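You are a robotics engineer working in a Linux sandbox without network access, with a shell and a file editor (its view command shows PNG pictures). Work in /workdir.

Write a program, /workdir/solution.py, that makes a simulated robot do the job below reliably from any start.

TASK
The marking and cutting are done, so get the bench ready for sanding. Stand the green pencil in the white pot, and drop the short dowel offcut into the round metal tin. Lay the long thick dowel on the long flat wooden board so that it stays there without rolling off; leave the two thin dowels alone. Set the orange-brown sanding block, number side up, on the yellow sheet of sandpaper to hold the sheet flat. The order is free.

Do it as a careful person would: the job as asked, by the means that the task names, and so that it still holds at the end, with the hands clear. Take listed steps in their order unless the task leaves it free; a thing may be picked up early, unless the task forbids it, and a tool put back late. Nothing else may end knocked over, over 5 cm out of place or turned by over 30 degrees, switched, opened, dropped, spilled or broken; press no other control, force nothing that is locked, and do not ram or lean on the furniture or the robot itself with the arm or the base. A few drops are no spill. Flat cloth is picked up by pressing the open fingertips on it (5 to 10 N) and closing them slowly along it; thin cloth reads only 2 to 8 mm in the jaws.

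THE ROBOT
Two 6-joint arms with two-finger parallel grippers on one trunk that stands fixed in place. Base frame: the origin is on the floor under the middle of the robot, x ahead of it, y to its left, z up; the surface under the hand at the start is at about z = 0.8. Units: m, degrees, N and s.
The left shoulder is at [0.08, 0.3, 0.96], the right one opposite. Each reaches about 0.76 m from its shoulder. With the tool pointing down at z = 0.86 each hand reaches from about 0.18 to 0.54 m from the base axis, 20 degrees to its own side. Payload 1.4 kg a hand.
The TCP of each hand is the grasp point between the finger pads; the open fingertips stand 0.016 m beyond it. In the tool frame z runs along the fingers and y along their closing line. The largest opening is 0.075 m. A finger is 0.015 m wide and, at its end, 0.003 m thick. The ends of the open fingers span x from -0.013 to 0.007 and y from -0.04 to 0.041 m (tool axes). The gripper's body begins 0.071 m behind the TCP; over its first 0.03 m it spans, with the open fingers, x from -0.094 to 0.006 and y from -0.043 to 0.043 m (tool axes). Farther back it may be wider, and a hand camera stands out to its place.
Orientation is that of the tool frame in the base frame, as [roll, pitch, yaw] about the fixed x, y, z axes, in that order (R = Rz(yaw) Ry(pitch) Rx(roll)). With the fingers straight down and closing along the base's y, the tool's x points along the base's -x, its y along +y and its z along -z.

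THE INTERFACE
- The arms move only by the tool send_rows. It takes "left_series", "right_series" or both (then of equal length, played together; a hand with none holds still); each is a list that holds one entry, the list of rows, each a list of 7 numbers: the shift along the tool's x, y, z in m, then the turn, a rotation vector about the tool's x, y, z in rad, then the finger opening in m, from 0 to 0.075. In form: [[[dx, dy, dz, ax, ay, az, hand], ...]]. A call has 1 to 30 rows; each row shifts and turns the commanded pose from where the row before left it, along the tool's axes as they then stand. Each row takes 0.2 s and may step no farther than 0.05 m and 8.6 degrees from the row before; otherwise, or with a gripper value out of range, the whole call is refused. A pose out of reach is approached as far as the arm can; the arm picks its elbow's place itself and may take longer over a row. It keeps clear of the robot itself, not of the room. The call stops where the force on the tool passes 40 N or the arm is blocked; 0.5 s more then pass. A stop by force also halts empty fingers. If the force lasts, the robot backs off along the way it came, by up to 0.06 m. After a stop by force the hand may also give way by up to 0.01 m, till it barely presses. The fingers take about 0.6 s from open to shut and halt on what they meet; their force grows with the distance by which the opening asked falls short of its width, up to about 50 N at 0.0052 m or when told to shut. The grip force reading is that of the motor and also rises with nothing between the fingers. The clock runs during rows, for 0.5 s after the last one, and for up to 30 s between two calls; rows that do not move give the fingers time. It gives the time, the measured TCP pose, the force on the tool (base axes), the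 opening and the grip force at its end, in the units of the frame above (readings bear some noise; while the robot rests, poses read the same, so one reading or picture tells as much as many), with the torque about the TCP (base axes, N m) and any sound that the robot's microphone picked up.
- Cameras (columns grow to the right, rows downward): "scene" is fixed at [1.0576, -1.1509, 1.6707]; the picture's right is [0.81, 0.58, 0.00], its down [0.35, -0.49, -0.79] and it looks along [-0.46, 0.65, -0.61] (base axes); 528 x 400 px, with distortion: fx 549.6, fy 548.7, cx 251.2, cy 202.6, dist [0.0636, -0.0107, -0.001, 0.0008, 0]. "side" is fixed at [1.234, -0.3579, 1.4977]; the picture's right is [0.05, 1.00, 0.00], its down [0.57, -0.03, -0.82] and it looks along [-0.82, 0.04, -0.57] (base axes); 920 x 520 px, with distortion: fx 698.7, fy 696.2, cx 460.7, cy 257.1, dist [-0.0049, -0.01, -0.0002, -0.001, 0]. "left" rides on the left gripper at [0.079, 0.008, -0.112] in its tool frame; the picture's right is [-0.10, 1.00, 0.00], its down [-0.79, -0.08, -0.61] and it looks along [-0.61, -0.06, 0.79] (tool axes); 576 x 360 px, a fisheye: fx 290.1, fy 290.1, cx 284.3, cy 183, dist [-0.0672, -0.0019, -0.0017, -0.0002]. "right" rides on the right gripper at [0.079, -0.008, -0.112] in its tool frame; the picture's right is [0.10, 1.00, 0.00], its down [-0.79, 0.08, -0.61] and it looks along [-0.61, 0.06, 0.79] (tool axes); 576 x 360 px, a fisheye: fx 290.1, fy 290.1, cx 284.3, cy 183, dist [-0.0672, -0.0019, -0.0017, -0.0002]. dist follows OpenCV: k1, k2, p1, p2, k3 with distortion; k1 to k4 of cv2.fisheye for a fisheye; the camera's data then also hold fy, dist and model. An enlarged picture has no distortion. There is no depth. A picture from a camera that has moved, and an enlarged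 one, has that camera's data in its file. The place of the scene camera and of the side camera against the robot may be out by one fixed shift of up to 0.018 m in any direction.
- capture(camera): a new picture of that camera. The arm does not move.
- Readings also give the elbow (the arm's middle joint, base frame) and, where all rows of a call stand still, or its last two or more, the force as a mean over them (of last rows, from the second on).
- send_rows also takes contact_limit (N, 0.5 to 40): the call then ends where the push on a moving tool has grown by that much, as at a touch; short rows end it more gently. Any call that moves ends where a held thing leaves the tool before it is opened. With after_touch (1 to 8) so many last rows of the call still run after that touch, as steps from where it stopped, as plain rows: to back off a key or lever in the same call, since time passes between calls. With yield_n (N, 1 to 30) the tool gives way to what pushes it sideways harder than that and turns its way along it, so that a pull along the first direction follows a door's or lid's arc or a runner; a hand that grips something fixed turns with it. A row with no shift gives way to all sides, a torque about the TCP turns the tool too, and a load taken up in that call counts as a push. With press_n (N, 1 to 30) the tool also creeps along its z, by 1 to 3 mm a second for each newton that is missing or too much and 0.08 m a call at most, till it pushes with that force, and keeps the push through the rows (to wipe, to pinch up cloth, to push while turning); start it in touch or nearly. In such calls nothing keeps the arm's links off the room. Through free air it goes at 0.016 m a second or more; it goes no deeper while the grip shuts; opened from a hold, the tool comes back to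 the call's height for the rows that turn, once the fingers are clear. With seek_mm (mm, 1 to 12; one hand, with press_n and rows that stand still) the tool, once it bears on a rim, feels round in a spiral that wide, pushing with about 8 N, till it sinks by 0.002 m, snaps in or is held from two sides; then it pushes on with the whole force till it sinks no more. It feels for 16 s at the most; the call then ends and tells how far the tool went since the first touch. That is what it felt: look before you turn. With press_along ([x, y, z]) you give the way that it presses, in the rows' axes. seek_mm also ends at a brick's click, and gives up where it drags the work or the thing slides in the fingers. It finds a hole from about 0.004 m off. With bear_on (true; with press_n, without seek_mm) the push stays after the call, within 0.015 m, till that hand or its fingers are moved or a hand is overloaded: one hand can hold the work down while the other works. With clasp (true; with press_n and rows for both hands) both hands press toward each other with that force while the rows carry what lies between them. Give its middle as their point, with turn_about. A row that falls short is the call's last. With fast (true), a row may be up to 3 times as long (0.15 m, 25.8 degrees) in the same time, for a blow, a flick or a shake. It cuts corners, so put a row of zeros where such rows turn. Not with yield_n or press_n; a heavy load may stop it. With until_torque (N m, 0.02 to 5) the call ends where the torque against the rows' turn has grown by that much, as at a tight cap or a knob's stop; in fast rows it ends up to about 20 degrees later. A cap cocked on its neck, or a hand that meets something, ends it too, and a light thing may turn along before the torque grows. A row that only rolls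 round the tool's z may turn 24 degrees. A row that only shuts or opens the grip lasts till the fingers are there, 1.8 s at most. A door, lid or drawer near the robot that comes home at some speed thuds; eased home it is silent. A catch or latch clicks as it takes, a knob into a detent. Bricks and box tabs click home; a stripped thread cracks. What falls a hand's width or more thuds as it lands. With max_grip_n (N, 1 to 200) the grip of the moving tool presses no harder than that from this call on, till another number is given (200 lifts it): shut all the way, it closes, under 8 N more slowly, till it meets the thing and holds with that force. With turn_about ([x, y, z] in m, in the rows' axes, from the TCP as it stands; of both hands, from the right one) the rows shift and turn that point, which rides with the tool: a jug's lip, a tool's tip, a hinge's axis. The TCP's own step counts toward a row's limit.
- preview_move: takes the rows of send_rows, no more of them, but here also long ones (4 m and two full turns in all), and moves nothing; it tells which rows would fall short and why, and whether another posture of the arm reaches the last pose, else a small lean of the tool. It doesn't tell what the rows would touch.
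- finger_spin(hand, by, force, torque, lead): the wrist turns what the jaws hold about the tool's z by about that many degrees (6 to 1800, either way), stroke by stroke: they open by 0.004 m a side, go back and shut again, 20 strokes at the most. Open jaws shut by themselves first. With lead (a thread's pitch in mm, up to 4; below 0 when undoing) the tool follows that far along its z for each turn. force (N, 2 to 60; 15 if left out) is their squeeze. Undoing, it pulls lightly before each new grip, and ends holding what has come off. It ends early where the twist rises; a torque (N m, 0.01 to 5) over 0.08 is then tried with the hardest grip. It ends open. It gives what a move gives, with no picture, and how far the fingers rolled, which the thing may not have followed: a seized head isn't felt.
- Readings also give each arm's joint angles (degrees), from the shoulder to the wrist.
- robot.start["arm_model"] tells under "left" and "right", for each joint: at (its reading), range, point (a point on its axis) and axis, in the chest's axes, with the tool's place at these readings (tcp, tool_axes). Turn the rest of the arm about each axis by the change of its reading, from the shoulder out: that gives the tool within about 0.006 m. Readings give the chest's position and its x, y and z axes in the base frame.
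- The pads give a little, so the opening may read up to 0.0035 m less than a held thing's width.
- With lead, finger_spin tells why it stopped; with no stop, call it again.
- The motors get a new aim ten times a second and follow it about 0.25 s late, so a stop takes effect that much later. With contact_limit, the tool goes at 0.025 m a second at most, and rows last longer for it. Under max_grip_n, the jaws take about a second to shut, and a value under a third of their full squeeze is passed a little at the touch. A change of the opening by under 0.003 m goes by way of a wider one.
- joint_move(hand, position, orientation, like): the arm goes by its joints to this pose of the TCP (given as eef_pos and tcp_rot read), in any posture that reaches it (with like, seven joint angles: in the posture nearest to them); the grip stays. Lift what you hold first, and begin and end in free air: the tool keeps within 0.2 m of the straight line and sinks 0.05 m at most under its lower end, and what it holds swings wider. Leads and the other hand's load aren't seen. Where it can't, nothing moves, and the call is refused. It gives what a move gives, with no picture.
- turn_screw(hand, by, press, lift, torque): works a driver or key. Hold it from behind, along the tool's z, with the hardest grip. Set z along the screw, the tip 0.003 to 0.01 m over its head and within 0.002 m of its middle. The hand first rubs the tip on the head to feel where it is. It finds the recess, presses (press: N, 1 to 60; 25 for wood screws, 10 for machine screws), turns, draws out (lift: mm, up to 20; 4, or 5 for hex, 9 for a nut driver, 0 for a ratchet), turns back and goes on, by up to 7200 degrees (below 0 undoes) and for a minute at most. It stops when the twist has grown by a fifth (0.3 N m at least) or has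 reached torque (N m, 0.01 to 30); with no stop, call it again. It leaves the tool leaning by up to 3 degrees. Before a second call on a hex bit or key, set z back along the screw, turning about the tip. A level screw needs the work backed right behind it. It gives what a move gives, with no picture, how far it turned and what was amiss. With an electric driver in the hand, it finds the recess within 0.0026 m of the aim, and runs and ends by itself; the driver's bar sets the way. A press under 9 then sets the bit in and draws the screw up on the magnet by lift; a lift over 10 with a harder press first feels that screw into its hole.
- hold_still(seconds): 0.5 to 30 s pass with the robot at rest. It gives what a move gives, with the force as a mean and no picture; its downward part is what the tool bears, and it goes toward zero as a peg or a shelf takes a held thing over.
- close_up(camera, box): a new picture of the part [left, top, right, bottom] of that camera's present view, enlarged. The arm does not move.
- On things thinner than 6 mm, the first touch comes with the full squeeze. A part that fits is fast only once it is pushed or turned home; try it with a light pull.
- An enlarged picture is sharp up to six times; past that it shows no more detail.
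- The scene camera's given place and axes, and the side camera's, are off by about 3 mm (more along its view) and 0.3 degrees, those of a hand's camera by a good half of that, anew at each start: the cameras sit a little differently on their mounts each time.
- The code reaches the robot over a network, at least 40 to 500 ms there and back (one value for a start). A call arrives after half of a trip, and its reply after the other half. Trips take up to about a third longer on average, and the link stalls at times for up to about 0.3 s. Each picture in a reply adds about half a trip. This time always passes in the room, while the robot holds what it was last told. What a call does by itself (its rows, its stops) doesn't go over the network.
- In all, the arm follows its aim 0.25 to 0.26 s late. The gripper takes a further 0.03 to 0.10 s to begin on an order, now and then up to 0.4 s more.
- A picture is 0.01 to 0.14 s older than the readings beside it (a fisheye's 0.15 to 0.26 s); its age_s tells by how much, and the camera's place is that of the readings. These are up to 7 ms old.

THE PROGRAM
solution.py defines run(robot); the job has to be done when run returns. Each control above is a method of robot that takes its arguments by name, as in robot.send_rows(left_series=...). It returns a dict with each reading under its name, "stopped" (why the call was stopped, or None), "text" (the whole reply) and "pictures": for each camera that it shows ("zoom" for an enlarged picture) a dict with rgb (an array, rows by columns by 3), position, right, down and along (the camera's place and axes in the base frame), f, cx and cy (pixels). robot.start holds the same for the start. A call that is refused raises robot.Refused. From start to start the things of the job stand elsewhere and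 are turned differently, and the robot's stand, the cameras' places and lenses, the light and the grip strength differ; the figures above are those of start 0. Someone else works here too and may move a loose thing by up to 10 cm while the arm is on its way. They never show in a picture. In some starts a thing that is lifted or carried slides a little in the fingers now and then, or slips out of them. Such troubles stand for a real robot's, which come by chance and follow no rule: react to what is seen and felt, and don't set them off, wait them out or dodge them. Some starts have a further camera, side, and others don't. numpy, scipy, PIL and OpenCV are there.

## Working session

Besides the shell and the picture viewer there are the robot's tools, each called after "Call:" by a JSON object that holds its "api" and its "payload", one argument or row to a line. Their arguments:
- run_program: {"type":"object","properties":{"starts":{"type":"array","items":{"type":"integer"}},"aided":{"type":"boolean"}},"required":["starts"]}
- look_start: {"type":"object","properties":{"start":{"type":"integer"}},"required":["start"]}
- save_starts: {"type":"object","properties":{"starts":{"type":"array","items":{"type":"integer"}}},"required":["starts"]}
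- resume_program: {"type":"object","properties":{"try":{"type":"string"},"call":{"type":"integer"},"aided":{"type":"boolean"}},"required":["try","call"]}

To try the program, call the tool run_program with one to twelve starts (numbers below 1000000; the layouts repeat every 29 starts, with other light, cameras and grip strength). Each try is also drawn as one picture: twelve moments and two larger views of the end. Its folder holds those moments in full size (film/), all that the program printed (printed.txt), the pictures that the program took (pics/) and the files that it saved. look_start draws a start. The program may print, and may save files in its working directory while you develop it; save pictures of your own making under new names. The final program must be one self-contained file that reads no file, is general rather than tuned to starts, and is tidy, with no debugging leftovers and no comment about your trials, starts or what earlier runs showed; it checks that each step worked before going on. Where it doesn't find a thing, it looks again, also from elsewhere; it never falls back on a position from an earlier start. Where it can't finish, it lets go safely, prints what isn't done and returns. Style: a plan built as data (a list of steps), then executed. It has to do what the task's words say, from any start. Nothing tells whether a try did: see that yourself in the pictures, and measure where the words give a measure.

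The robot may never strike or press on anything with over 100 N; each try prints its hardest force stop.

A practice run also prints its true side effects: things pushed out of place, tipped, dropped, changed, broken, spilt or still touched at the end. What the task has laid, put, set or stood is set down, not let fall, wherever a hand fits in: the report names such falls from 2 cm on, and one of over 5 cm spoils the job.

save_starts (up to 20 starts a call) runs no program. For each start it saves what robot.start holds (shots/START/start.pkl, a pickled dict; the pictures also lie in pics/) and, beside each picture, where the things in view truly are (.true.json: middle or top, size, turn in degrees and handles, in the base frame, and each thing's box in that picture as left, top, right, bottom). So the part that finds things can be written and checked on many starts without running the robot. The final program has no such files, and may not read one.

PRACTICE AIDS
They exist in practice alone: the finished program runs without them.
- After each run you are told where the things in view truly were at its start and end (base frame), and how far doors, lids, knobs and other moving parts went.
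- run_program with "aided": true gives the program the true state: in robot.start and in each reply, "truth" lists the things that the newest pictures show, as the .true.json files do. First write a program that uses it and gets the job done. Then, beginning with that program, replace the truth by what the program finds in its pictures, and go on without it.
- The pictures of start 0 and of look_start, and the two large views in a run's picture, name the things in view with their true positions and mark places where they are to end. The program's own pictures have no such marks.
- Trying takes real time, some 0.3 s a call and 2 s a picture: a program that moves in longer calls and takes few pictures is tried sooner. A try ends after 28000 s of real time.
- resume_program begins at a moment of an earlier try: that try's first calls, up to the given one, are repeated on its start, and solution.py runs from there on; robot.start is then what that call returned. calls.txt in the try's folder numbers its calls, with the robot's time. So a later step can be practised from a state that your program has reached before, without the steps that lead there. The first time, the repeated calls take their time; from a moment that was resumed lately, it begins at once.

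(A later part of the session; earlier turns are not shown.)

```bash
cd /workdir; cat parts/40_world.py
```

```text
# ---------------------------------------------------------------- what is believed about the bench and the robot

WORK_AREA = (np.array([0.2, -0.85]), np.array([0.92, 0.5]))
FRESH = np.array([0.02, 0.02, 1e-4, 1e-4, 1e-4, 0.1])
SLIDING = np.array([0.006, 0.001, 0.004, 0.01, 0.1, 0.01])
HELD = np.array([0.001, 0.0005, 0.0005, 0.005, 0.008, 0.005])


class World:
    """One Gaussian estimate of the cameras' errors, the arms' calibration and the things' places."""

    def __init__(self):
        self.mean, self.cov, self.slots = np.zeros(0), np.zeros((0, 0)), {}
        self.anchors, self.bench_shades, self.joints, self.widths = {}, {}, {}, {}
        self.loads = dict.fromkeys(HANDS)  # (name, tool pose in the thing's frame)
        self.inside = {}  # things that were let go in a vessel
        self.origins = {}  # where things were taken from
        self.astray = set(KINDS)  # things that may be far from where they are believed
        self.sightings = {name: [] for name in KINDS}  # (place, merit) of what looked like a stray thing
        for key in ("picture", *KINDS):
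            self.define(key, FRESH)
        self.define("shift", [0.01] * 3)
        for camera in ("scene", "side"):
            self.define(camera, [0.003] * 3 + [0.004] * 3)
        for hand in HANDS:
            self.define((hand, "joints"), np.radians([0.8, 0.8, 0.8, 4, 3, 4]))
            self.define((hand, "base"), [0.014] * 3 + [0.004, 0.008, 0.002])
            self.define((hand, "mount"), [0.001] * 3 + [0.002] * 3)

    def define(self, key, sigma, axes=None):
        """Start a group of unknowns anew, with these standard deviations (along axes, for a nudge)."""
        if key not in self.slots:
            self.slots[key] = slice(len(self.mean), len(self.mean) + len(sigma))
            self.mean, self.cov = np.pad(self.mean, (0, len(sigma))), np.pad(self.cov, (0, len(sigma)))
        slot = self.slots[key]
        spread = np.diag(sigma) if axes is None else np.kron(np.eye(2), axes) * sigma
        self.mean[slot], self.cov[slot], self.cov[:, slot] = 0, 0, 0
        self.cov[slot, slot] = spread @ spread.T

    def loosen(self, key, sigma):
        self.cov[self.slots[key], self.slots[key]] += np.diag(np.square(sigma))

    def value(self, key):
        return self.mean[self.slots[key]]

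    # things

    def put(self, name, pose, sigma=FRESH, axes=None):
        self.anchors[name] = pose
        self.define(name, sigma, axes)

    def release(self, name, pose):
        """Believe a pose only vaguely, in the ways that the thing can move: on its support, or between the pads."""
        holder = self.holder(name)
        self.put(name, pose, *((SLIDING, self.tool(holder).R) if holder else (FRESH,)))

    def holder(self, name):
        return next((hand for hand, load in self.loads.items() if load and load[0] == name), None)

    def take_hold(self, hand, name):
        self.loads[hand] = name, self.pose(name).inverse() @ self.tool(hand)

    def lose_hold(self, hand):
        """The load has left the fingers and lies on what is below it. Returns its name."""
        name, self.loads[hand] = self.loads[hand][0], None
        pose = self.pose(name)
        height = KINDS[name].rest + KINDS["board"].size[2] * self.over_board(pose, 0.0)
        self.put(name, flat_pose(*pose.p[:2], height, heading(pose.R[:, 0])))
        return name

    def forget(self, name):
        self.anchors.pop(name, None)
        self.lose_track(name)

    def lose_track(self, name):
        self.astray.add(name)
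        self.sightings[name] = []

    def knows(self, name):
        return name in self.anchors

    def pose(self, name):
        return self.anchors[name].nudged(self.value(name))

    def bodies(self, without=()):
        return [(KINDS[name].body, self.pose(name)) for name in self.anchors if name not in (*without, "sheet")]

    # arms

    def move_arm(self, hand, joints, width):
        self.joints[hand], self.widths[hand] = joints, width
        if self.loads[hand]:
            name, grip = self.loads[hand]
            self.put(name, self.tool(hand) @ grip.inverse(), HELD, self.tool(hand).R)

    def base(self, hand):
        return Pose(SHOULDER[hand]).nudged(self.value((hand, "base")))

    def links(self, hand, joints):
        return [self.base(hand) @ link for link in link_poses(joints + self.value((hand, "joints")))]

    def tool(self, hand, joints=None):
        """Where the tool truly is at these joint readings (by default the latest)."""
        return self.links(hand, self.joints[hand] if joints is None else joints)[5] @ TOOL_AT_ZERO

    def reach(self, hand, tool):
        """The joint readings at which the tool truly is at this pose."""
        return joints_for(self.base(hand).inverse() @ tool) - self.value((hand, "joints"))

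    def arm_parts(self, hand, joints=None, width=None):
        """The arm as placed solids: fingers, palm, camera, links."""
        links = self.links(hand, self.joints[hand] if joints is None else joints)
        tool, half = links[5] @ TOOL_AT_ZERO, (self.widths[hand] if width is None else width) / 2
        return ([(solid, tool @ Pose((0, side * half, 0))) for side, solid in FINGERS]
                + [(solid, tool) for solid in PALM + CAMERA_PARTS] + [(solid, links[k]) for k, solid in ARM_LINKS])

    # pictures

    def place_view(self, view):
        """Set the view's pose and what it sees of the robot; returns d pose / d unknowns."""
        slopes, hand = np.zeros((6, len(self.mean))), view.camera
        slopes[:, self.slots["picture"]] = np.eye(6)
        if hand in HANDS:
            joints = self.joints[hand]
            mount = (Pose(SHOULDER[hand]) @ link_poses(joints)[5] @ TOOL_AT_ZERO).inverse() @ view.told
            tool = self.tool(hand)
            pose = tool @ mount.nudged(self.value((hand, "mount")))
            for k, link in enumerate(self.links(hand, joints)):
                axis = link.R @ JOINT_AXES[k]
                slopes[:, self.slots[hand, "joints"].start + k] = np.r_[
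                    np.cross(axis, pose.p - link.out(JOINT_POINTS[k])), axis]
            slopes[:, self.slots[hand, "base"]] = np.block([[np.eye(3), np.cross(pose.p - SHOULDER[hand], np.eye(3))],
                                                            [np.zeros((3, 3)), np.eye(3)]])
            slopes[:, self.slots[hand, "mount"]] = np.kron(np.eye(2), tool.R)
        else:
            pose = view.told.nudged(self.value(view.camera)).shifted(self.value("shift"))
            slopes[:, self.slots[view.camera]] = np.eye(6)
            slopes[:3, self.slots["shift"]] = np.eye(3)
        view.pose = pose.nudged(self.value("picture"))
        view.robot_parts = [(solid, Pose()) for solid in TRUNK]
        for other in HANDS:
            view.robot_parts += self.arm_parts(other)[:len(FINGERS) + len(PALM) if other == hand else None]
        return slopes

    def outline(self, view, name):
        others = [n for n in self.anchors if n not in (name, "sheet")]
        alike = [n for n in others if KINDS[n].tone == KINDS[name].tone and {n, name} != {"dowel", "board"}]
        placed = {n: (KINDS[n].body, self.pose(n)) for n in others}
        return Outline(view, KINDS[name], self.pose(name), view.robot_parts + list(placed.values()),
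                       [placed[n] for n in alike])

    def align(self, view):
        """Coarse step for a view whose pose is still vague: try many poses against the things' colours."""
        random, start = np.random.default_rng(0), self.mean.copy()
        for scale, tries in ((1.0, 3000), (0.4, 1000), (0.15, 1000)):
            slopes = self.place_view(view)
            outlines = [self.outline(view, name) for name in self.anchors]
            spread = slopes @ self.cov @ slopes.T
            nudges = random.multivariate_normal(np.zeros(6), spread * scale ** 2, tries)
            moves = [-np.einsum("pij,nj->npi", o.motion(view.pose.p)[::2], nudges) for o in outlines]
            if not any(move.size for move in moves):
                return
            blur = np.clip(np.concatenate(moves, 1).std() / 3, 1.5, 6)
            total = nudges + slopes @ (self.mean - start)
            scores = -0.15 * (total @ np.linalg.inv(spread) * total).sum(1)
            for outline, move in zip(outlines, moves):
                tone_map = cv2.GaussianBlur(view.tones[outline.tone], (0, 0), blur)
                pixels, step = outline.pixels[::2] + move, blur * outline.normals[::2]
                scores += (sample(tone_map, pixels - step) - sample(tone_map, pixels + step)) @ outline.weights[::2]
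            gain = self.cov @ slopes.T @ np.linalg.inv(spread)
            for name in self.anchors:
                gain[self.slots[name]] = 0
            self.mean = self.mean + gain @ nudges[np.argsort(-scores)[:3]].mean(0)

    def fit(self, view, names, prior, reaches):
        """Move the estimate till the named things' outlines lie on the picture's edges; returns its covariance."""
        prior_weight = np.linalg.inv(self.cov)
        weight = prior_weight
        for reach in reaches:
            view_slopes, rows, offsets, weights = self.place_view(view), [], [], []
            for name in names:
                outline = self.outline(view, name)
                across = (outline.normals / outline.grain)[:, None]
                row = -(across @ outline.motion(view.pose.p))[:, 0] @ view_slopes
                row[:, self.slots[name]] += (across @ outline.motion(self.pose(name).p))[:, 0]
                offset, clear = outline.edges(reach)
                rows.append(row)
                offsets.append(offset)
                weights.append(clear * outline.weights / (1 + outline.weights.sum() / 40))
            if not rows:
                break
            rows, offsets, weights = (np.concatenate(part) for part in (rows, offsets, weights))
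            step = np.zeros(len(self.mean))
            for _ in range(4):
                trust = weights / (1 + ((offsets - rows @ step) / (reach / 2.5)) ** 2) ** 2
                weight = prior_weight + rows.T @ (rows * trust[:, None])
                step = np.linalg.solve(weight, rows.T @ (trust * offsets) + prior_weight @ (prior - self.mean))
            self.mean = self.mean + step
        self.place_view(view)
        return np.linalg.inv(weight)

    def tone_map(self, view, name):
        """The thing's colour class in a view, NaN where the robot or another thing is."""
        covered = view.covered("robot", view.robot_parts)
        for other in self.anchors.keys() - {name, "sheet"}:
            covered = covered | view.covered(other, [(KINDS[other].body, self.pose(other))])
        return np.where(covered, np.nan, view.tones[KINDS[name].tone]).astype(np.float32)

    def merit(self, view, name, tone_map):
        """How well the believed pose fits the picture: by its edges alone, and together with its colour."""
        outline = self.outline(view, name)
        support = outline.support() * (outline.share > 0.2)
        colour = match_scores(view, KINDS[name], tone_map, self.pose(name), np.zeros((1, 3)))[0]
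        return support, support * (0.7 + 0.3 * ramp(outline.share, 0.2, 0.7)) + colour

    def over_board(self, pose, margin):
        """Whether the middle of a thing is over the board, that far inside its long edges."""
        reach = KINDS["board"].size[:2] / 2 - margin
        return self.knows("board") and (abs(self.pose("board").into(pose.p)[:2]) < reach).all()

    def candidates(self, view, name, tone_map):
        """Poses in which a loose thing may be, going by its colour."""
        kind, (low, high) = KINDS[name], WORK_AREA
        if name not in self.astray:
            middle = self.pose(name).p[:2]
            low, high = np.maximum(low, middle - 0.14), np.minimum(high, middle + 0.14)
        found = search(view, kind, tone_map, low, high, kind.rest)
        if name != "board":
            found = [(score, pose) for score, pose in found if not self.over_board(pose, -0.3 * kind.width)]
        if name == "dowel" and self.knows("board") and name in self.astray:
            middle = self.pose("board").p[:2]
            on_top = search(view, kind, tone_map, middle - 0.1, middle + 0.1, kind.rest + KINDS["board"].size[2])
            found += [(score, pose) for score, pose in on_top if self.over_board(pose, 0.0)]
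        return [pose for score, pose in found if score > 0.25]

    def backing(self, name, pose):
        """How much earlier pictures speak for a small stray thing being at this place."""
        if name not in self.astray or KINDS[name].long:
            return 0.0
        return sum(merit for place, merit in self.sightings[name] if np.linalg.norm(place - pose.p) < 0.03)

    def rival(self, view, name):
        """A pose that explains the pictures clearly better than the one believed, or None."""
        kind, tone_map, holder = KINDS[name], self.tone_map(view, name), self.holder(name)
        best, starts, to_beat, old, sighted = None, [], 0.0, None, []
        if self.knows(name):
            old = self.pose(name)
            starts = [old]
            to_beat = self.merit(view, name, tone_map)[1] + self.backing(name, old) + (0.06 if kind.long else 0.2)
        if holder:
            starts.append(slide_search(view, kind, tone_map, old, self.tool(holder)))
        else:
            starts += self.candidates(view, name, tone_map)
        saved = self.mean.copy(), self.cov.copy(), dict(self.anchors)
        for start in starts:
            self.release(name, start)
            self.fit(view, [name], self.mean.copy(), (5, 3, 2))
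            pose, (support, merit) = self.pose(name), self.merit(view, name, tone_map)
            fits = support > 0.6 and merit > 0.85
            if fits and name not in self.astray and not vacated(view, kind, tone_map, old, pose):
                view.doubted.add(name)
            elif fits:
                if all(np.linalg.norm(place - pose.p) > 0.03 for place, _ in sighted):
                    sighted.append((pose.p, merit))
                merit += self.backing(name, pose) - (8 * apart(name, old, pose) if holder else 0)
                if merit > to_beat:
                    best, to_beat = pose, merit
            self.mean, self.cov, self.anchors = (part.copy() for part in saved)
            self.place_view(view)
        self.sightings[name] += sighted
        return best

    def patch_area(self, view, name, hue):
        """The area in the middle of a thing's top, or of a vessel's mouth, that stands out in this hue."""
        kind, step = KINDS[name], 0.002
        grid = np.stack(np.meshgrid(*[np.arange(-0.05, 0.05, step)] * 2, kind.size[2] / 2), -1).reshape(-1, 3)
        points = self.pose(name).out(grid[np.hypot(grid[:, 0], grid[:, 1]) < kind.width / 2 - 0.008])
        pixels, seen = view.project(points)
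        seen &= ~view.hidden(points, view.robot_parts + self.bodies([name]), 0.006)
        if seen.mean() < 0.4:
            return 0.0
        values = sample(view.shade, pixels[seen]) @ hue
        return (values > np.median(values) + 0.11).sum() * step ** 2

    def observe(self, camera, picture, wanted=()):
        """Take in a picture: register it, follow the known things and seek the wanted ones. Returns the view."""
        view = View(camera, picture)
        self.define("picture", [7e-4] * 3 + [2e-3] * 3 if camera in HANDS else [2e-4] * 6)
        for name in self.anchors:
            self.loosen(name, [4e-4, 4e-4, 0, 0, 0, 2e-4 / KINDS[name].size[0]])
        if camera in HANDS:
            self.loosen((camera, "base"), [5e-4] * 3 + [0] * 3)
            self.loosen((camera, "joints"), [7e-4] * 6)
        self.place_view(view)
        if camera not in self.bench_shades:
            self.bench_shades[camera] = view.bench_shade()
        view.tones = tones_of(view.shade - self.bench_shades[camera])
        prior = self.mean.copy()
        if self.anchors:
            self.align(view)
            self.fit(view, list(self.anchors), prior, (8, 5, 3, 2))
        view.moved = []
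        outlines = {name: self.outline(view, name) for name in self.anchors
                    if name not in (*wanted, *BYSTANDERS) and not self.holder(name)}
        doubtful = [name for name, outline in outlines.items() if outline.share > 0.4 and outline.support() < 0.35]
        for name in (*wanted, *doubtful):
            pose = self.rival(view, name)
            if pose is not None:
                view.moved.append(name)
                view.masks.pop(name, None)
                self.release(name, pose)
                prior[self.slots[name]] = 0
        if view.moved:
            self.fit(view, list(self.anchors), prior, (5, 3))
        outlines = {name: self.outline(view, name) for name in self.anchors}
        view.share = {name: outline.share for name, outline in outlines.items()}
        view.support = {name: outline.support() for name, outline in outlines.items()}
        view.seen = {name for name in outlines if view.support[name] > 0.5 and view.share[name] > 0.15}
        view.doubted |= {name for name in outlines if view.support[name] < 0.4 and view.share[name] > 0.15}
        self.cov = self.fit(view, [name for name in outlines if view.support[name] > 0.4], prior, (3, 2))
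        self.astray -= {name for name in view.seen if KINDS[name].long or self.backing(name, self.pose(name)) > 2}
        for name in view.seen:
            if self.holder(name):
                self.take_hold(self.holder(name), name)
        return view
```

```bash
cd /workdir; cat parts/50_planning.py parts/60_rig.py
```

```text
# ---------------------------------------------------------------- room to move

HOLLOW = {"pot": 0.005, "tin": 0.002}  # wall thickness
ENOUGH = 0.025
PARKED = np.radians([0, -5, 0, 80, 0, 0])
OVERHEAD_Z = BENCH_Z + 0.135
POT_FLOOR = 0.009
POKE_GAP = 0.006
PENCIL_SWAY = Solid(lathe([(0.05, 0.036), (0.1, 0.068), (0.135, 0.02)], 2, 12), 1.0)  # over the pot's middle


def distance_to(solid, points, wall=None):
    """How far points in a solid's own frame are from it; with a wall, it is an open round vessel."""
    low, high = solid.corners.min(0), solid.corners.max(0)
    gap = np.maximum(low - points, points - high).max(-1)
    near = gap < 2 * ENOUGH
    if wall is None:
        gap[near] = solid.gap(points[near])
    else:
        x, y, z = points[near].T
        across = abs(np.hypot(x, y) - high[0] + wall / 2) - wall / 2
        gap[near] = np.where(z > high[2], np.hypot(np.maximum(across, 0), z - high[2]), across)
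    return gap


def dots(solid):
    return np.vstack([solid.corners, solid.middles])


def finger_dots(opening):
    return np.vstack([dots(solid) + (0, side * opening / 2, 0) for side, solid in FINGERS])


def slack(world, hand, joints, opening, load=None, touching=()):
    """For each posture, the room that the hand and its load (name, grip) have beyond their safety margins.

    The fingers and the load may be in contact with what is named in touching."""
    links = world.links(hand, joints)
    tool = links[5] @ TOOL_AT_ZERO
    body = np.concatenate([tool.out(np.vstack([dots(solid) for solid in PALM + CAMERA_PARTS])),
                           links[3].out(dots(ARM_LINKS[3][1]))], 1)
    groups = [(body, 0.008, ()), (tool.out(finger_dots(opening)), 0.003, touching)]
    if load:
        groups.append(((tool @ load[1].inverse()).out(KINDS[load[0]].dots), 0.003, touching))
    obstacles = [(name, KINDS[name].body, world.pose(name)) for name in world.anchors
                 if name != "sheet" and not (load and name == load[0])]
    if world.knows("pot") and world.inside.get("pencil") == "pot":
        obstacles.append(("pencil", PENCIL_SWAY, world.pose("pot")))
    obstacles += [("robot", solid, Pose()) for solid in TRUNK]
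    obstacles += [("robot", *part) for part in world.arm_parts(other_hand(hand))]
    spare = np.full(len(joints), ENOUGH)
    for points, margin, allowed in groups:
        if "bench" not in allowed:
            spare = np.minimum(spare, points[..., 2].min(1) - BENCH_Z - margin)
        low, high = points.min((0, 1)) - 2 * ENOUGH, points.max((0, 1)) + 2 * ENOUGH
        for name, solid, pose in obstacles:
            corners = pose.out(solid.corners)
            if name not in allowed and (corners.max(0) > low).all() and (corners.min(0) < high).all():
                spare = np.minimum(spare, distance_to(solid, pose.into(points), HOLLOW.get(name)).min(1) - margin)
    for points, *_ in groups[:2]:
        spare = np.minimum(spare, above_clutter(world, points).min(1))
    return spare


def above_clutter(world, points):
    """Tools of unknown shape lie to both sides of the job's things: how far points are clear of those strips."""
    sides = [world.pose(name).p[1] for name in ("pot", "sheet", "block") if world.knows(name)]
    y, z = points[..., 1], points[..., 2]
    beyond = np.maximum(min(sides, default=0) - y, y - max(sides, default=0))
    return np.maximum(0.18 - beyond, z - BENCH_Z - np.clip(beyond - 0.15, 0.075, 0.15))


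def between(start, end):
    return np.linspace(start, end, 2 + int(abs(end - start).max() / 0.03))


def way_along(poses):
    """The distance covered up to each of a series of poses, turns included."""
    turns = Rotation.from_matrix(poses.R[1:] @ poses.R[:-1].swapaxes(1, 2)).magnitude()
    return np.r_[0, np.cumsum(np.hypot(np.linalg.norm(np.diff(poses.p, axis=0), axis=1), 0.3 * turns) + 1e-9)]


def raised(world, hand, joints, height):
    """The posture with the tool that much higher, as far as the joints allow."""
    tool = world.tool(hand, joints).shifted(UP * height)
    return np.clip(world.reach(hand, tool), JOINT_LOW + 0.1, JOINT_HIGH - 0.1)


def overhead(world, hand, tool):
    """The posture straight over a tool pose at which the fingers are higher than any of the job's things."""
    return raised(world, hand, world.reach(hand, tool), max(0.0, OVERHEAD_Z - tool.p[2]))


def is_free(world, hand, tool, back, opening, touching):
    """Whether the last stretch to a tool pose is still free."""
    joints = world.reach(hand, tool.shifted(np.outer((0, 0.4, 1), back)))
    return slack(world, hand, joints, opening, world.loads[hand], touching).min() > -0.002


def route(world, hand, goal, opening):
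    """A short way to a posture that keeps well clear of everything, as close-set postures, or None."""
    ends, load = np.array([world.joints[hand], goal]), world.loads[hand]
    needed = min(0.004, slack(world, hand, ends, opening, load).min() - 0.003)
    heights = world.tool(hand, ends).p[:, 2]
    levels = [heights, *(np.maximum(heights, heights.min() + up) for up in (0.02, 0.04, 0.07, 0.11, 0.16, 0.22, 0.28)),
              heights + 0.03, heights + 0.07, heights + (0.07, 0), heights + (0, 0.05)]
    ways = [[raised(world, hand, q, level - z) for q, z, level in zip(ends, heights, pair) if level > z]
            for pair in levels]
    # Where the wrist turns much, it may do so early or late, or over the parking place.
    for first, last in [way for way in ways if len(way) == 2]:
        ways += [[first, np.r_[first[:3], last[3:]], last], [first, np.r_[last[:3], first[3:]], last]]
    ways += [[way[0], PARKED, way[1]] for way in ways if len(way) == 2]
    best, least = None, np.inf
    for way in ways:
        stops = [ends[0], *way, ends[1]]
        path = np.vstack([between(a, b) for a, b in zip(stops, stops[1:])])
        steps = np.gradient(way_along(world.tool(hand, path)))
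        if steps.sum() < least:
            spare = slack(world, hand, path, opening, load)
            cost = steps @ (1 + 40 * ramp(-spare, -ENOUGH, 0) ** 2)
            if spare.min() >= needed and cost < least:
                best, least = path, cost
    return best


# ---------------------------------------------------------------- where to take hold and where to let go

class Options:
    """Tool poses to choose from, each with a cost and the shift to the pose that it is approached from."""

    def __init__(self, tools, costs, backs):
        self.tools, self.costs, self.backs = tools, costs, np.broadcast_to(backs, tools.p.shape)

    def ranked(self, world, hand, opening, load=None, touching=(), limit=np.inf, count=120):
        """The reachable and free ones, as (cost, tool, back), cheapest first."""
        joints = np.stack([world.reach(hand, self.tools.shifted(part * self.backs)) for part in (0, 0.4, 1)], 1)
        room = joint_room(joints).min(1)
        costs = np.where(room > 2, self.costs + 4 * ramp(-room, -14, -2) ** 2, np.inf)
        order, found = np.argsort(costs)[:(costs < limit).sum()], []
        for batch in np.array_split(order, range(count, len(order), count))[:6]:
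            if len(batch) and not (found and costs[batch[0]] > min(found)[0]):
                spare = slack(world, hand, joints[batch].reshape(-1, 6), opening, load, touching).reshape(-1, 3).min(1)
                found += [(costs[k] + 4 * ramp(-s, -0.01, 0) ** 2, k) for k, s in zip(batch, spare) if s > 0]
        return [(cost, self.tools[k], self.backs[k]) for cost, k in sorted(found) if cost < limit]


def combinations(*values):
    return [column.ravel() for column in np.meshgrid(*values)]


def grips(pose, name, yaw, tilt, roll, along, depth, gap, costs, rise=0.0):
    """Tool poses that straddle a thing: its middle line lies at least depth beyond the TCP, and the fingertips stay
    gap above what it rests on. Yaw and along refer to the thing's own x axis."""
    kind = KINDS[name]
    R = pose.R @ Rotation.from_euler("ZX", np.c_[yaw, roll], degrees=True).as_matrix() @ tool_axes(0 * yaw, tilt)
    tips = box((-0.008, -kind.opening / 2, TIP), (0.007, kind.opening / 2, TIP))
    lowest = (R[:, 2] @ tips.T).min(1)
    depth = np.maximum(depth, (gap - kind.size[2] / 2 - rise - lowest) / -R[:, 2, 2])
    tools = Pose(pose.out(along[:, None] * (1, 0, 0)) + np.outer(rise, UP) - depth[:, None] * R[:, :, 2], R)
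    return Options(tools, costs, (kind.size[2] + 0.035) * unit(UP - 0.7 * R[:, :, 2]))


def dowel_grips(pose):
    yaw, tilt, roll, along = combinations([0, 180], [0, -10, 10], np.arange(-20, 21, 10), [0, -0.01, 0.01])
    costs = (tilt / 15) ** 2 + (roll / 12) ** 2 + (along / 0.007) ** 2
    return grips(pose, "dowel", yaw, tilt, roll, along, 0.005, 0.004, costs)


def pencil_grips(pose):
    yaw, tilt, roll, along = combinations([0, 180], np.arange(-45, 46, 15), [0, -8, 8], [-0.055, -0.04, 0.04, 0.055])
    costs = (tilt / 35) ** 2 + (roll / 4) ** 2 + 0.3 * (abs(along) > 0.05)
    return grips(pose, "pencil", yaw, tilt, roll, along, 0.0, -0.004, costs)


def offcut_grips(pose):
    yaw, tilt, roll, rise = combinations(np.arange(0, 360, 10), [-15, 0, 15, 25, 35, 42, 48, 53, 56, 59],
                                         [0, -10, 10, -20, 20], [0.001, 0.006, 0.013])
    costs = (tilt / 35) ** 2 + (roll / 6) ** 2 + (rise / 0.009) ** 2
    if abs(pose.R[2, 2]) < 0.5:
        costs += 12 * np.sin(np.radians(2 * yaw)) ** 2
    level = flat_pose(*pose.p, heading(pose.R[:, 1]))
    return grips(level, "offcut", yaw, tilt, roll, 0 * yaw, 0.004, 0.004, costs, rise)


def block_grips(pose):
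    yaw, tilt, roll, along = combinations([0, 180], [-40, -30, -15, 0, 15, 30, 40, 48, 52], np.arange(-15, 16, 5),
                                          [0, -0.02, 0.02, -0.038, 0.038])
    costs = (tilt / 35) ** 2 + (roll / 4) ** 2 + (along / 0.03) ** 2
    return grips(pose, "block", yaw, tilt, roll, along, 0.004, 0.004, costs)


def level_spots(support, height, grip, yaw, x, y, costs, lift):
    """Tool poses that put a thing level at (x, y, yaw) in its support's frame."""
    places = Pose(np.c_[x, y, np.full(len(x), height)], turn(np.outer(np.radians(yaw), UP)))
    return Options(support @ places @ grip, costs, UP * lift)


def along_board(board, grip):
    yaw, x = combinations([0, 180], [0, -0.025, 0.025])
    height = (KINDS["board"].size[2] + KINDS["dowel"].size[2]) / 2
    return level_spots(board, height, grip, yaw, x, 0 * x, (x / 0.025) ** 2, 0.028)


def onto_sheet(sheet, grip):
    yaw, x, y = combinations(np.arange(0, 360, 10), [0, -0.01, 0.01], [0, -0.012, 0.012])
    costs = 3 * np.sin(np.radians(yaw)) ** 2 + (np.hypot(x, y) / 0.012) ** 2
    return level_spots(sheet, KINDS["block"].size[2] / 2, grip, yaw, x, y, costs, 0.028)


def into_tin(tin, grip):
    """The offcut hangs in or just over the tin, whichever way up."""
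    yaw, tilt, height, inward = combinations(np.arange(-180, 180, 15), [0, 15, 30, 40, 50, 60],
                                             [-0.005, 0.015, 0.03, 0.045, 0.06], [0, 0.012])
    R = tool_axes(yaw, tilt)
    middles = tin.p + np.outer(height, UP) - inward[:, None] * unit(R[:, :, 2] * (1, 1, 0))
    costs = (tilt / 60) ** 2 + 30 * height + 40 * inward
    backs = (0.08 - height)[:, None] * (UP - 0.3 * R[:, :, 2] * (1, 1, 0))
    return Options(Pose(middles - R @ grip.inverse().p, R), costs, backs)


def into_pot(pot, grip):
    """The pencil's longer free end goes down to the pot's floor, upright or leaning a little."""
    lean, way, spin = combinations([0, 8, 15, 22], np.arange(0, 360, 45), np.arange(0, 360, 12))
    keep = (lean > 0) | (way == 0)
    lean, way, spin = np.radians([lean[keep], way[keep], spin[keep]])
    end = np.sign(grip.p[0])
    tipped = turn(lean[:, None] * np.c_[-np.sin(way), np.cos(way), 0 * way])
    R = tipped @ turn(np.outer(spin, UP)) @ turn([0, -end * np.pi / 2, 0])
    upward, depth = tipped[:, :, 2], KINDS["pot"].size[2] / 2 - POT_FLOOR
    middles = pot.p + upward * (KINDS["pencil"].size[0] / 2 - depth / upward[:, 2:])
    return Options(Pose(middles, R) @ grip, (np.degrees(lean) / 14) ** 2, upward * 0.128)


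def onto_bench(origin, grip):
    """Back on the bench, at or near the pose that the thing was taken from."""
    yaw, x, y = combinations([0, -20, 20], *[np.arange(-0.06, 0.061, 0.02)] * 2)
    turned = Pose(origin.p + np.c_[x, y, 0 * x], turn(np.outer(np.radians(yaw), UP)) @ origin.R)
    return Options(turned @ grip, (yaw / 20) ** 2 + (np.hypot(x, y) / 0.03) ** 2, UP * 0.03)


def pokes(face):
    """Tool poses with the shut fingertips just before a point on an upright face; its frame's x points inward."""
    yaw, tilt, spin = combinations(np.arange(-70, 71, 10), np.arange(25, 61, 5), [0, -45, 45, -90, 90])
    R = tool_axes(yaw, tilt) @ turn(np.outer(np.radians(spin), UP))
    tips = box((-0.008, -0.003, TIP), (0.007, 0.003, TIP))
    foremost = np.einsum("nij,nj->ni", R, tips[(R[:, 0] @ tips.T).argmax(1)])
    tools = face @ Pose((-POKE_GAP, 0, 0) - foremost, R)
    return Options(tools, (tilt / 45) ** 2 + (spin / 90) ** 2, 0.04 * UP - 0.01 * face.R[:, 0] - 0.02 * tools.R[:, :, 2])


def views_onto(point):
    """Tool poses from which the hand's camera looks as steeply as may be down on a point, past the fingers."""
    way, slant, spin, aside, distance = combinations(np.arange(-90, 91, 30), np.arange(0, 51, 10), np.arange(0, 360, 20),
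                                                     np.radians([15, 25]), [0.19, 0.23, 0.28])
    sight = tool_axes(way, slant)
    R = sight @ turn(np.outer(np.radians(spin), UP)) @ turn(np.outer(aside, (0, 1, 0)))
    return Options(Pose(point - distance[:, None] * sight[:, :, 2] - R @ CAMERA_PLACE, R), (slant / 15) ** 2, 0.0)


Choice = namedtuple("Choice", "cost hand tool back")


def choose_spot(world, step, hand, grip, limit=np.inf):
    """The best way to put down a thing held with this grip, or None."""
    kind = KINDS[step.thing]
    ranked = step.spots(world.pose(step.target), grip).ranked(
        world, hand, kind.width + 0.014, (step.thing, grip), step.rests_on, limit, 30)
    return Choice(ranked[0][0], hand, *ranked[0][1:]) if ranked else None


def choose_grip(world, step, pose=None):
    """The best way to take a thing so that it can also be put where the step wants it, or None."""
    pose, best = pose or world.pose(step.thing), Choice(np.inf, None, None, None)
    for hand in HANDS:
        for cost, tool, back in step.grips(pose).ranked(world, hand, KINDS[step.thing].opening, None,
                                                        (step.thing, "bench"), best.cost):
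            spot = cost < best.cost and choose_spot(world, step, hand, pose.inverse() @ tool, best.cost - cost)
            if spot:
                best = Choice(cost + spot.cost, hand, tool, back)
    return best if best.hand else None


Clasp = namedtuple("Clasp", "cost faces pokes motion")


def choose_clasp(world, step, present):
    """How to slide a block between both hands' fingertips to where it is easier to grip than now, or None."""
    name, best = step.thing, Clasp(present.cost if present else np.inf, None, None, None)
    pose, half = world.pose(name), KINDS[name].size[0] / 2
    frame = flat_pose(*pose.p, heading(pose.R[:, 0]) % 180)
    faces = {"right": frame @ flat_pose(-half, 0.012, 0.002), "left": frame @ flat_pose(half, 0.012, 0.002, 180)}
    starts = {hand: pokes(faces[hand]).ranked(world, hand, 0.0)[:15] for hand in HANDS}
    for inward, angle in itertools.product((0.0, 0.04, 0.07, 0.1), (0, -15, 15, -30, 30)):
        parts = np.linspace(0, 1, 20)
        motion = pose.nudged(np.outer(parts, (-inward, 0, 0, 0, 0, np.radians(angle)))) @ pose.inverse()
        outcome = (motion @ pose)[-1]
        grip = choose_grip(world, step, outcome)
        on_sheet = abs(world.pose("sheet").into(outcome.out(KINDS[name].dots))) < KINDS["sheet"].size / 2
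        cost = (grip.cost if grip else np.inf) + 10 * inward + abs(angle) / 20 + 5 * on_sheet[:, :2].all(1).any()
        chosen, imagined = {}, copy.copy(world)
        for hand in HANDS if cost < best.cost else ():
            for poke_cost, tool, back in starts[hand]:
                joints = world.reach(hand, motion @ tool)
                spare = slack(imagined, hand, joints[::3], 0.0, (name, pose.inverse() @ tool), ("bench", "robot"))
                if joint_room(joints).min() > 2 and spare.min() > np.clip(spare[0] - 0.002, 0, 0.005):
                    chosen[hand] = Choice(poke_cost, hand, tool, back)
                    imagined.joints = {**world.joints, hand: joints[0]}
                    break
        if len(chosen) == len(HANDS):
            best = Clasp(cost, faces, chosen, motion)
    return best if best.pokes else None


# ---------------------------------------------------------------- moving and looking

class Trouble(Exception):
    """An attempt cannot go on as planned."""


FRICTION = np.radians([0.16, 0.58, 0.2, 0.1, 0.15, 0.15])  # how far a moving joint trails its command
PRESSING = 0.018  # a command this far ahead of the tool means that something is in the way


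def read_pose(hand, joints):
    """The tool pose that the robot reports at these joint readings."""
    return Pose(SHOULDER[hand]) @ link_poses(joints)[5] @ TOOL_AT_ZERO


def resample(postures, marks, wanted):
    return np.stack([np.interp(wanted, marks, column) for column in postures.T], -1)


class Rig:
    """The robot, driven by where its tools truly are."""

    def __init__(self, robot):
        self.robot, self.world = robot, World()
        self.fixed_cameras = [camera for camera in ("scene", "side") if camera in robot.start["pictures"]]
        self.note(robot.start)
        self.aims, self.openings = dict(self.world.joints), dict.fromkeys(HANDS, OPEN)
        self.drags = dict.fromkeys(HANDS, np.zeros(6))  # the way that each joint last moved

    def note(self, reply):
        for hand in HANDS:
            turned = Rotation.from_euler("xyz", reply[f"{hand}_tcp_rot"], degrees=True)
            tool = Pose(reply[f"{hand}_eef_pos"] - SHOULDER[hand], turned.as_matrix())
            self.world.move_arm(hand, joints_for(tool), reply[f"{hand}_width"])

    def send(self, aims):
        """Command each named hand's postures, one a row and in step, with the present openings."""
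        rows = {hand: np.vstack([self.aims[hand], postures]) for hand, postures in aims.items()}
        steps = np.max([np.diff(way_along(read_pose(hand, rows[hand]))) for hand in rows], axis=0)
        marks = np.r_[0, np.cumsum(np.ceil(steps / 0.042))]
        for first in range(0, int(marks[-1]), 30):
            wanted = np.arange(first, min(first + 30, marks[-1]) + 1)
            self.play({hand: resample(rows[hand], marks, wanted) for hand in rows})

    def play(self, rows, **options):
        """One call of the robot; a stop or a lost load raises Trouble."""
        series = {}
        for hand, postures in rows.items():
            poses = read_pose(hand, postures)
            steps = poses[:-1].inverse() @ poses[1:]
            openings = np.full(len(steps.p), self.openings[hand])
            series[f"{hand}_series"] = [np.c_[steps.p, rotvec(steps.R), openings].tolist()]
        try:
            reply = self.robot.send_rows(**series, **options)
        except self.robot.Refused as refusal:
            raise Trouble(f"a move was refused ({refusal})") from refusal
        self.note(reply)
        stopped = reply["stopped"] or next((key for key in reply if "out of reach" in key), None)
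        for hand, postures in rows.items():
            self.aims[hand] = postures[-1]
            if stopped:
                self.aims[hand], self.drags[hand] = self.world.joints[hand], np.zeros(6)
            load = self.world.loads[hand]
            if load and not self.holds(hand, load[0]):
                self.world.lose_track(self.world.lose_hold(hand))
                raise Trouble(f"the {load[0]} slipped out of the fingers")
        if stopped:
            raise Trouble(stopped)

    def follow(self, hand, path, speed, keep_bias, friction=FRICTION):
        """Move through close-set postures, starting and ending gently, with the command ahead by the friction.

        What the command is ahead beyond that is kept or let fade."""
        way = way_along(read_pose(hand, path))
        count = int(np.ceil(1.3 * way[-1] / (0.2 * speed)))
        pace = np.minimum(1.6 * np.sin((np.arange(count) + 0.5) / count * np.pi), 1)
        parts = np.cumsum(pace) / pace.sum()
        rows = resample(path, way, parts * way[-1])
        last, drag, aims = self.world.joints[hand], self.drags[hand], []
        bias = self.aims[hand] - last - friction * drag
        for row, part in zip(rows, parts):
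            drag, last = np.clip(drag + (row - last) / np.radians(0.2), -1, 1), row
            aims.append(row + friction * drag + bias * (1 if keep_bias else 1 - part))
        self.drags[hand] = drag
        self.send({hand: np.clip(aims + aims[-1:], JOINT_LOW, JOINT_HIGH)})

    def travel(self, hand, goal):
        """Go to a posture by a free way."""
        for _ in range(2):
            path = route(self.world, hand, goal, max(self.world.widths[hand], self.openings[hand]))
            if path is None:
                raise Trouble(f"there is no free way for the {hand} hand")
            self.follow(hand, path, 0.12 if self.world.loads[hand] else 0.17, keep_bias=False)
            if np.linalg.norm(self.lead(hand)) < 0.03:
                return
            self.aims[hand] = self.world.joints[hand]

    def glide(self, hand, tool, speed=0.06, friction=FRICTION):
        """Go straight to a tool pose."""
        start = self.world.tool(hand)
        line = start.nudged(np.outer(np.linspace(0, 1, 15), tool.minus(start)))
        self.follow(hand, np.clip(self.world.reach(hand, line), JOINT_LOW, JOINT_HIGH), speed, True, friction)

    def in_step(self, tools):
        """Take both hands through their tool poses together."""
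        aims = {hand: self.world.reach(hand, tools[hand]) + self.aims[hand] - self.world.joints[hand] for hand in tools}
        self.send({hand: np.clip(aims[hand], JOINT_LOW, JOINT_HIGH) for hand in aims})

    def shift(self, hand, by, speed=0.06):
        self.glide(hand, self.world.tool(hand).shifted(by), speed)

    def lead(self, hand):
        """How far the command lies ahead of the tool."""
        return read_pose(hand, self.aims[hand]).p - read_pose(hand, self.world.joints[hand]).p

    def settle(self, hand, tool, tolerance, sideways=np.inf):
        """Go straight to a tool pose and work off what is left, but not against a hindrance. Returns the miss.

        Along the closing line the tolerance may be tighter."""
        for boldness in (1, 0.6, 0.4, 0.3, 0.2, 0.2):
            self.glide(hand, tool, 0.04, boldness * FRICTION)
            miss = tool.p - self.world.tool(hand).p
            arrived = np.linalg.norm(miss) < tolerance and abs(miss @ tool.R[:, 1]) < sideways
            if arrived or self.lead(hand) @ unit(miss) > PRESSING:
                break
        return np.linalg.norm(miss)

    def ease(self, hand):
        """Stop pushing: command the posture that the arm has."""
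        self.drags[hand] = np.zeros(6)
        self.send({hand: [self.world.joints[hand]] * 2})

    def withdraw(self, hand):
        """Stop pushing, and draw the hand up and back till it is over the job's things."""
        tool = self.world.tool(hand)
        if tool.p[2] < OVERHEAD_Z - 0.01:
            way = unit(UP - 0.5 * tool.R[:, 2])
            self.ease(hand)
            self.shift(hand, way * min(0.07, (OVERHEAD_Z - tool.p[2]) / way[2]))
            self.travel(hand, overhead(self.world, hand, self.world.tool(hand)))

    def jaws(self, hand, opening, rows=3, force=200):
        self.openings[hand] = float(np.clip(opening, 0, OPEN))
        self.play({hand: np.tile(self.aims[hand], (1 + rows, 1))}, max_grip_n=force)

    def holds(self, hand, name):
        return abs(self.world.widths[hand] - KINDS[name].width + 0.001) < 0.004

    def look(self, camera, wanted=()):
        return self.world.observe(camera, self.robot.capture(camera=camera)["pictures"][camera], wanted)

    def park(self, *hands):
        for hand in hands:
            if abs(self.world.joints[hand] - PARKED).max() > 0.05:
                self.travel(hand, PARKED)
```

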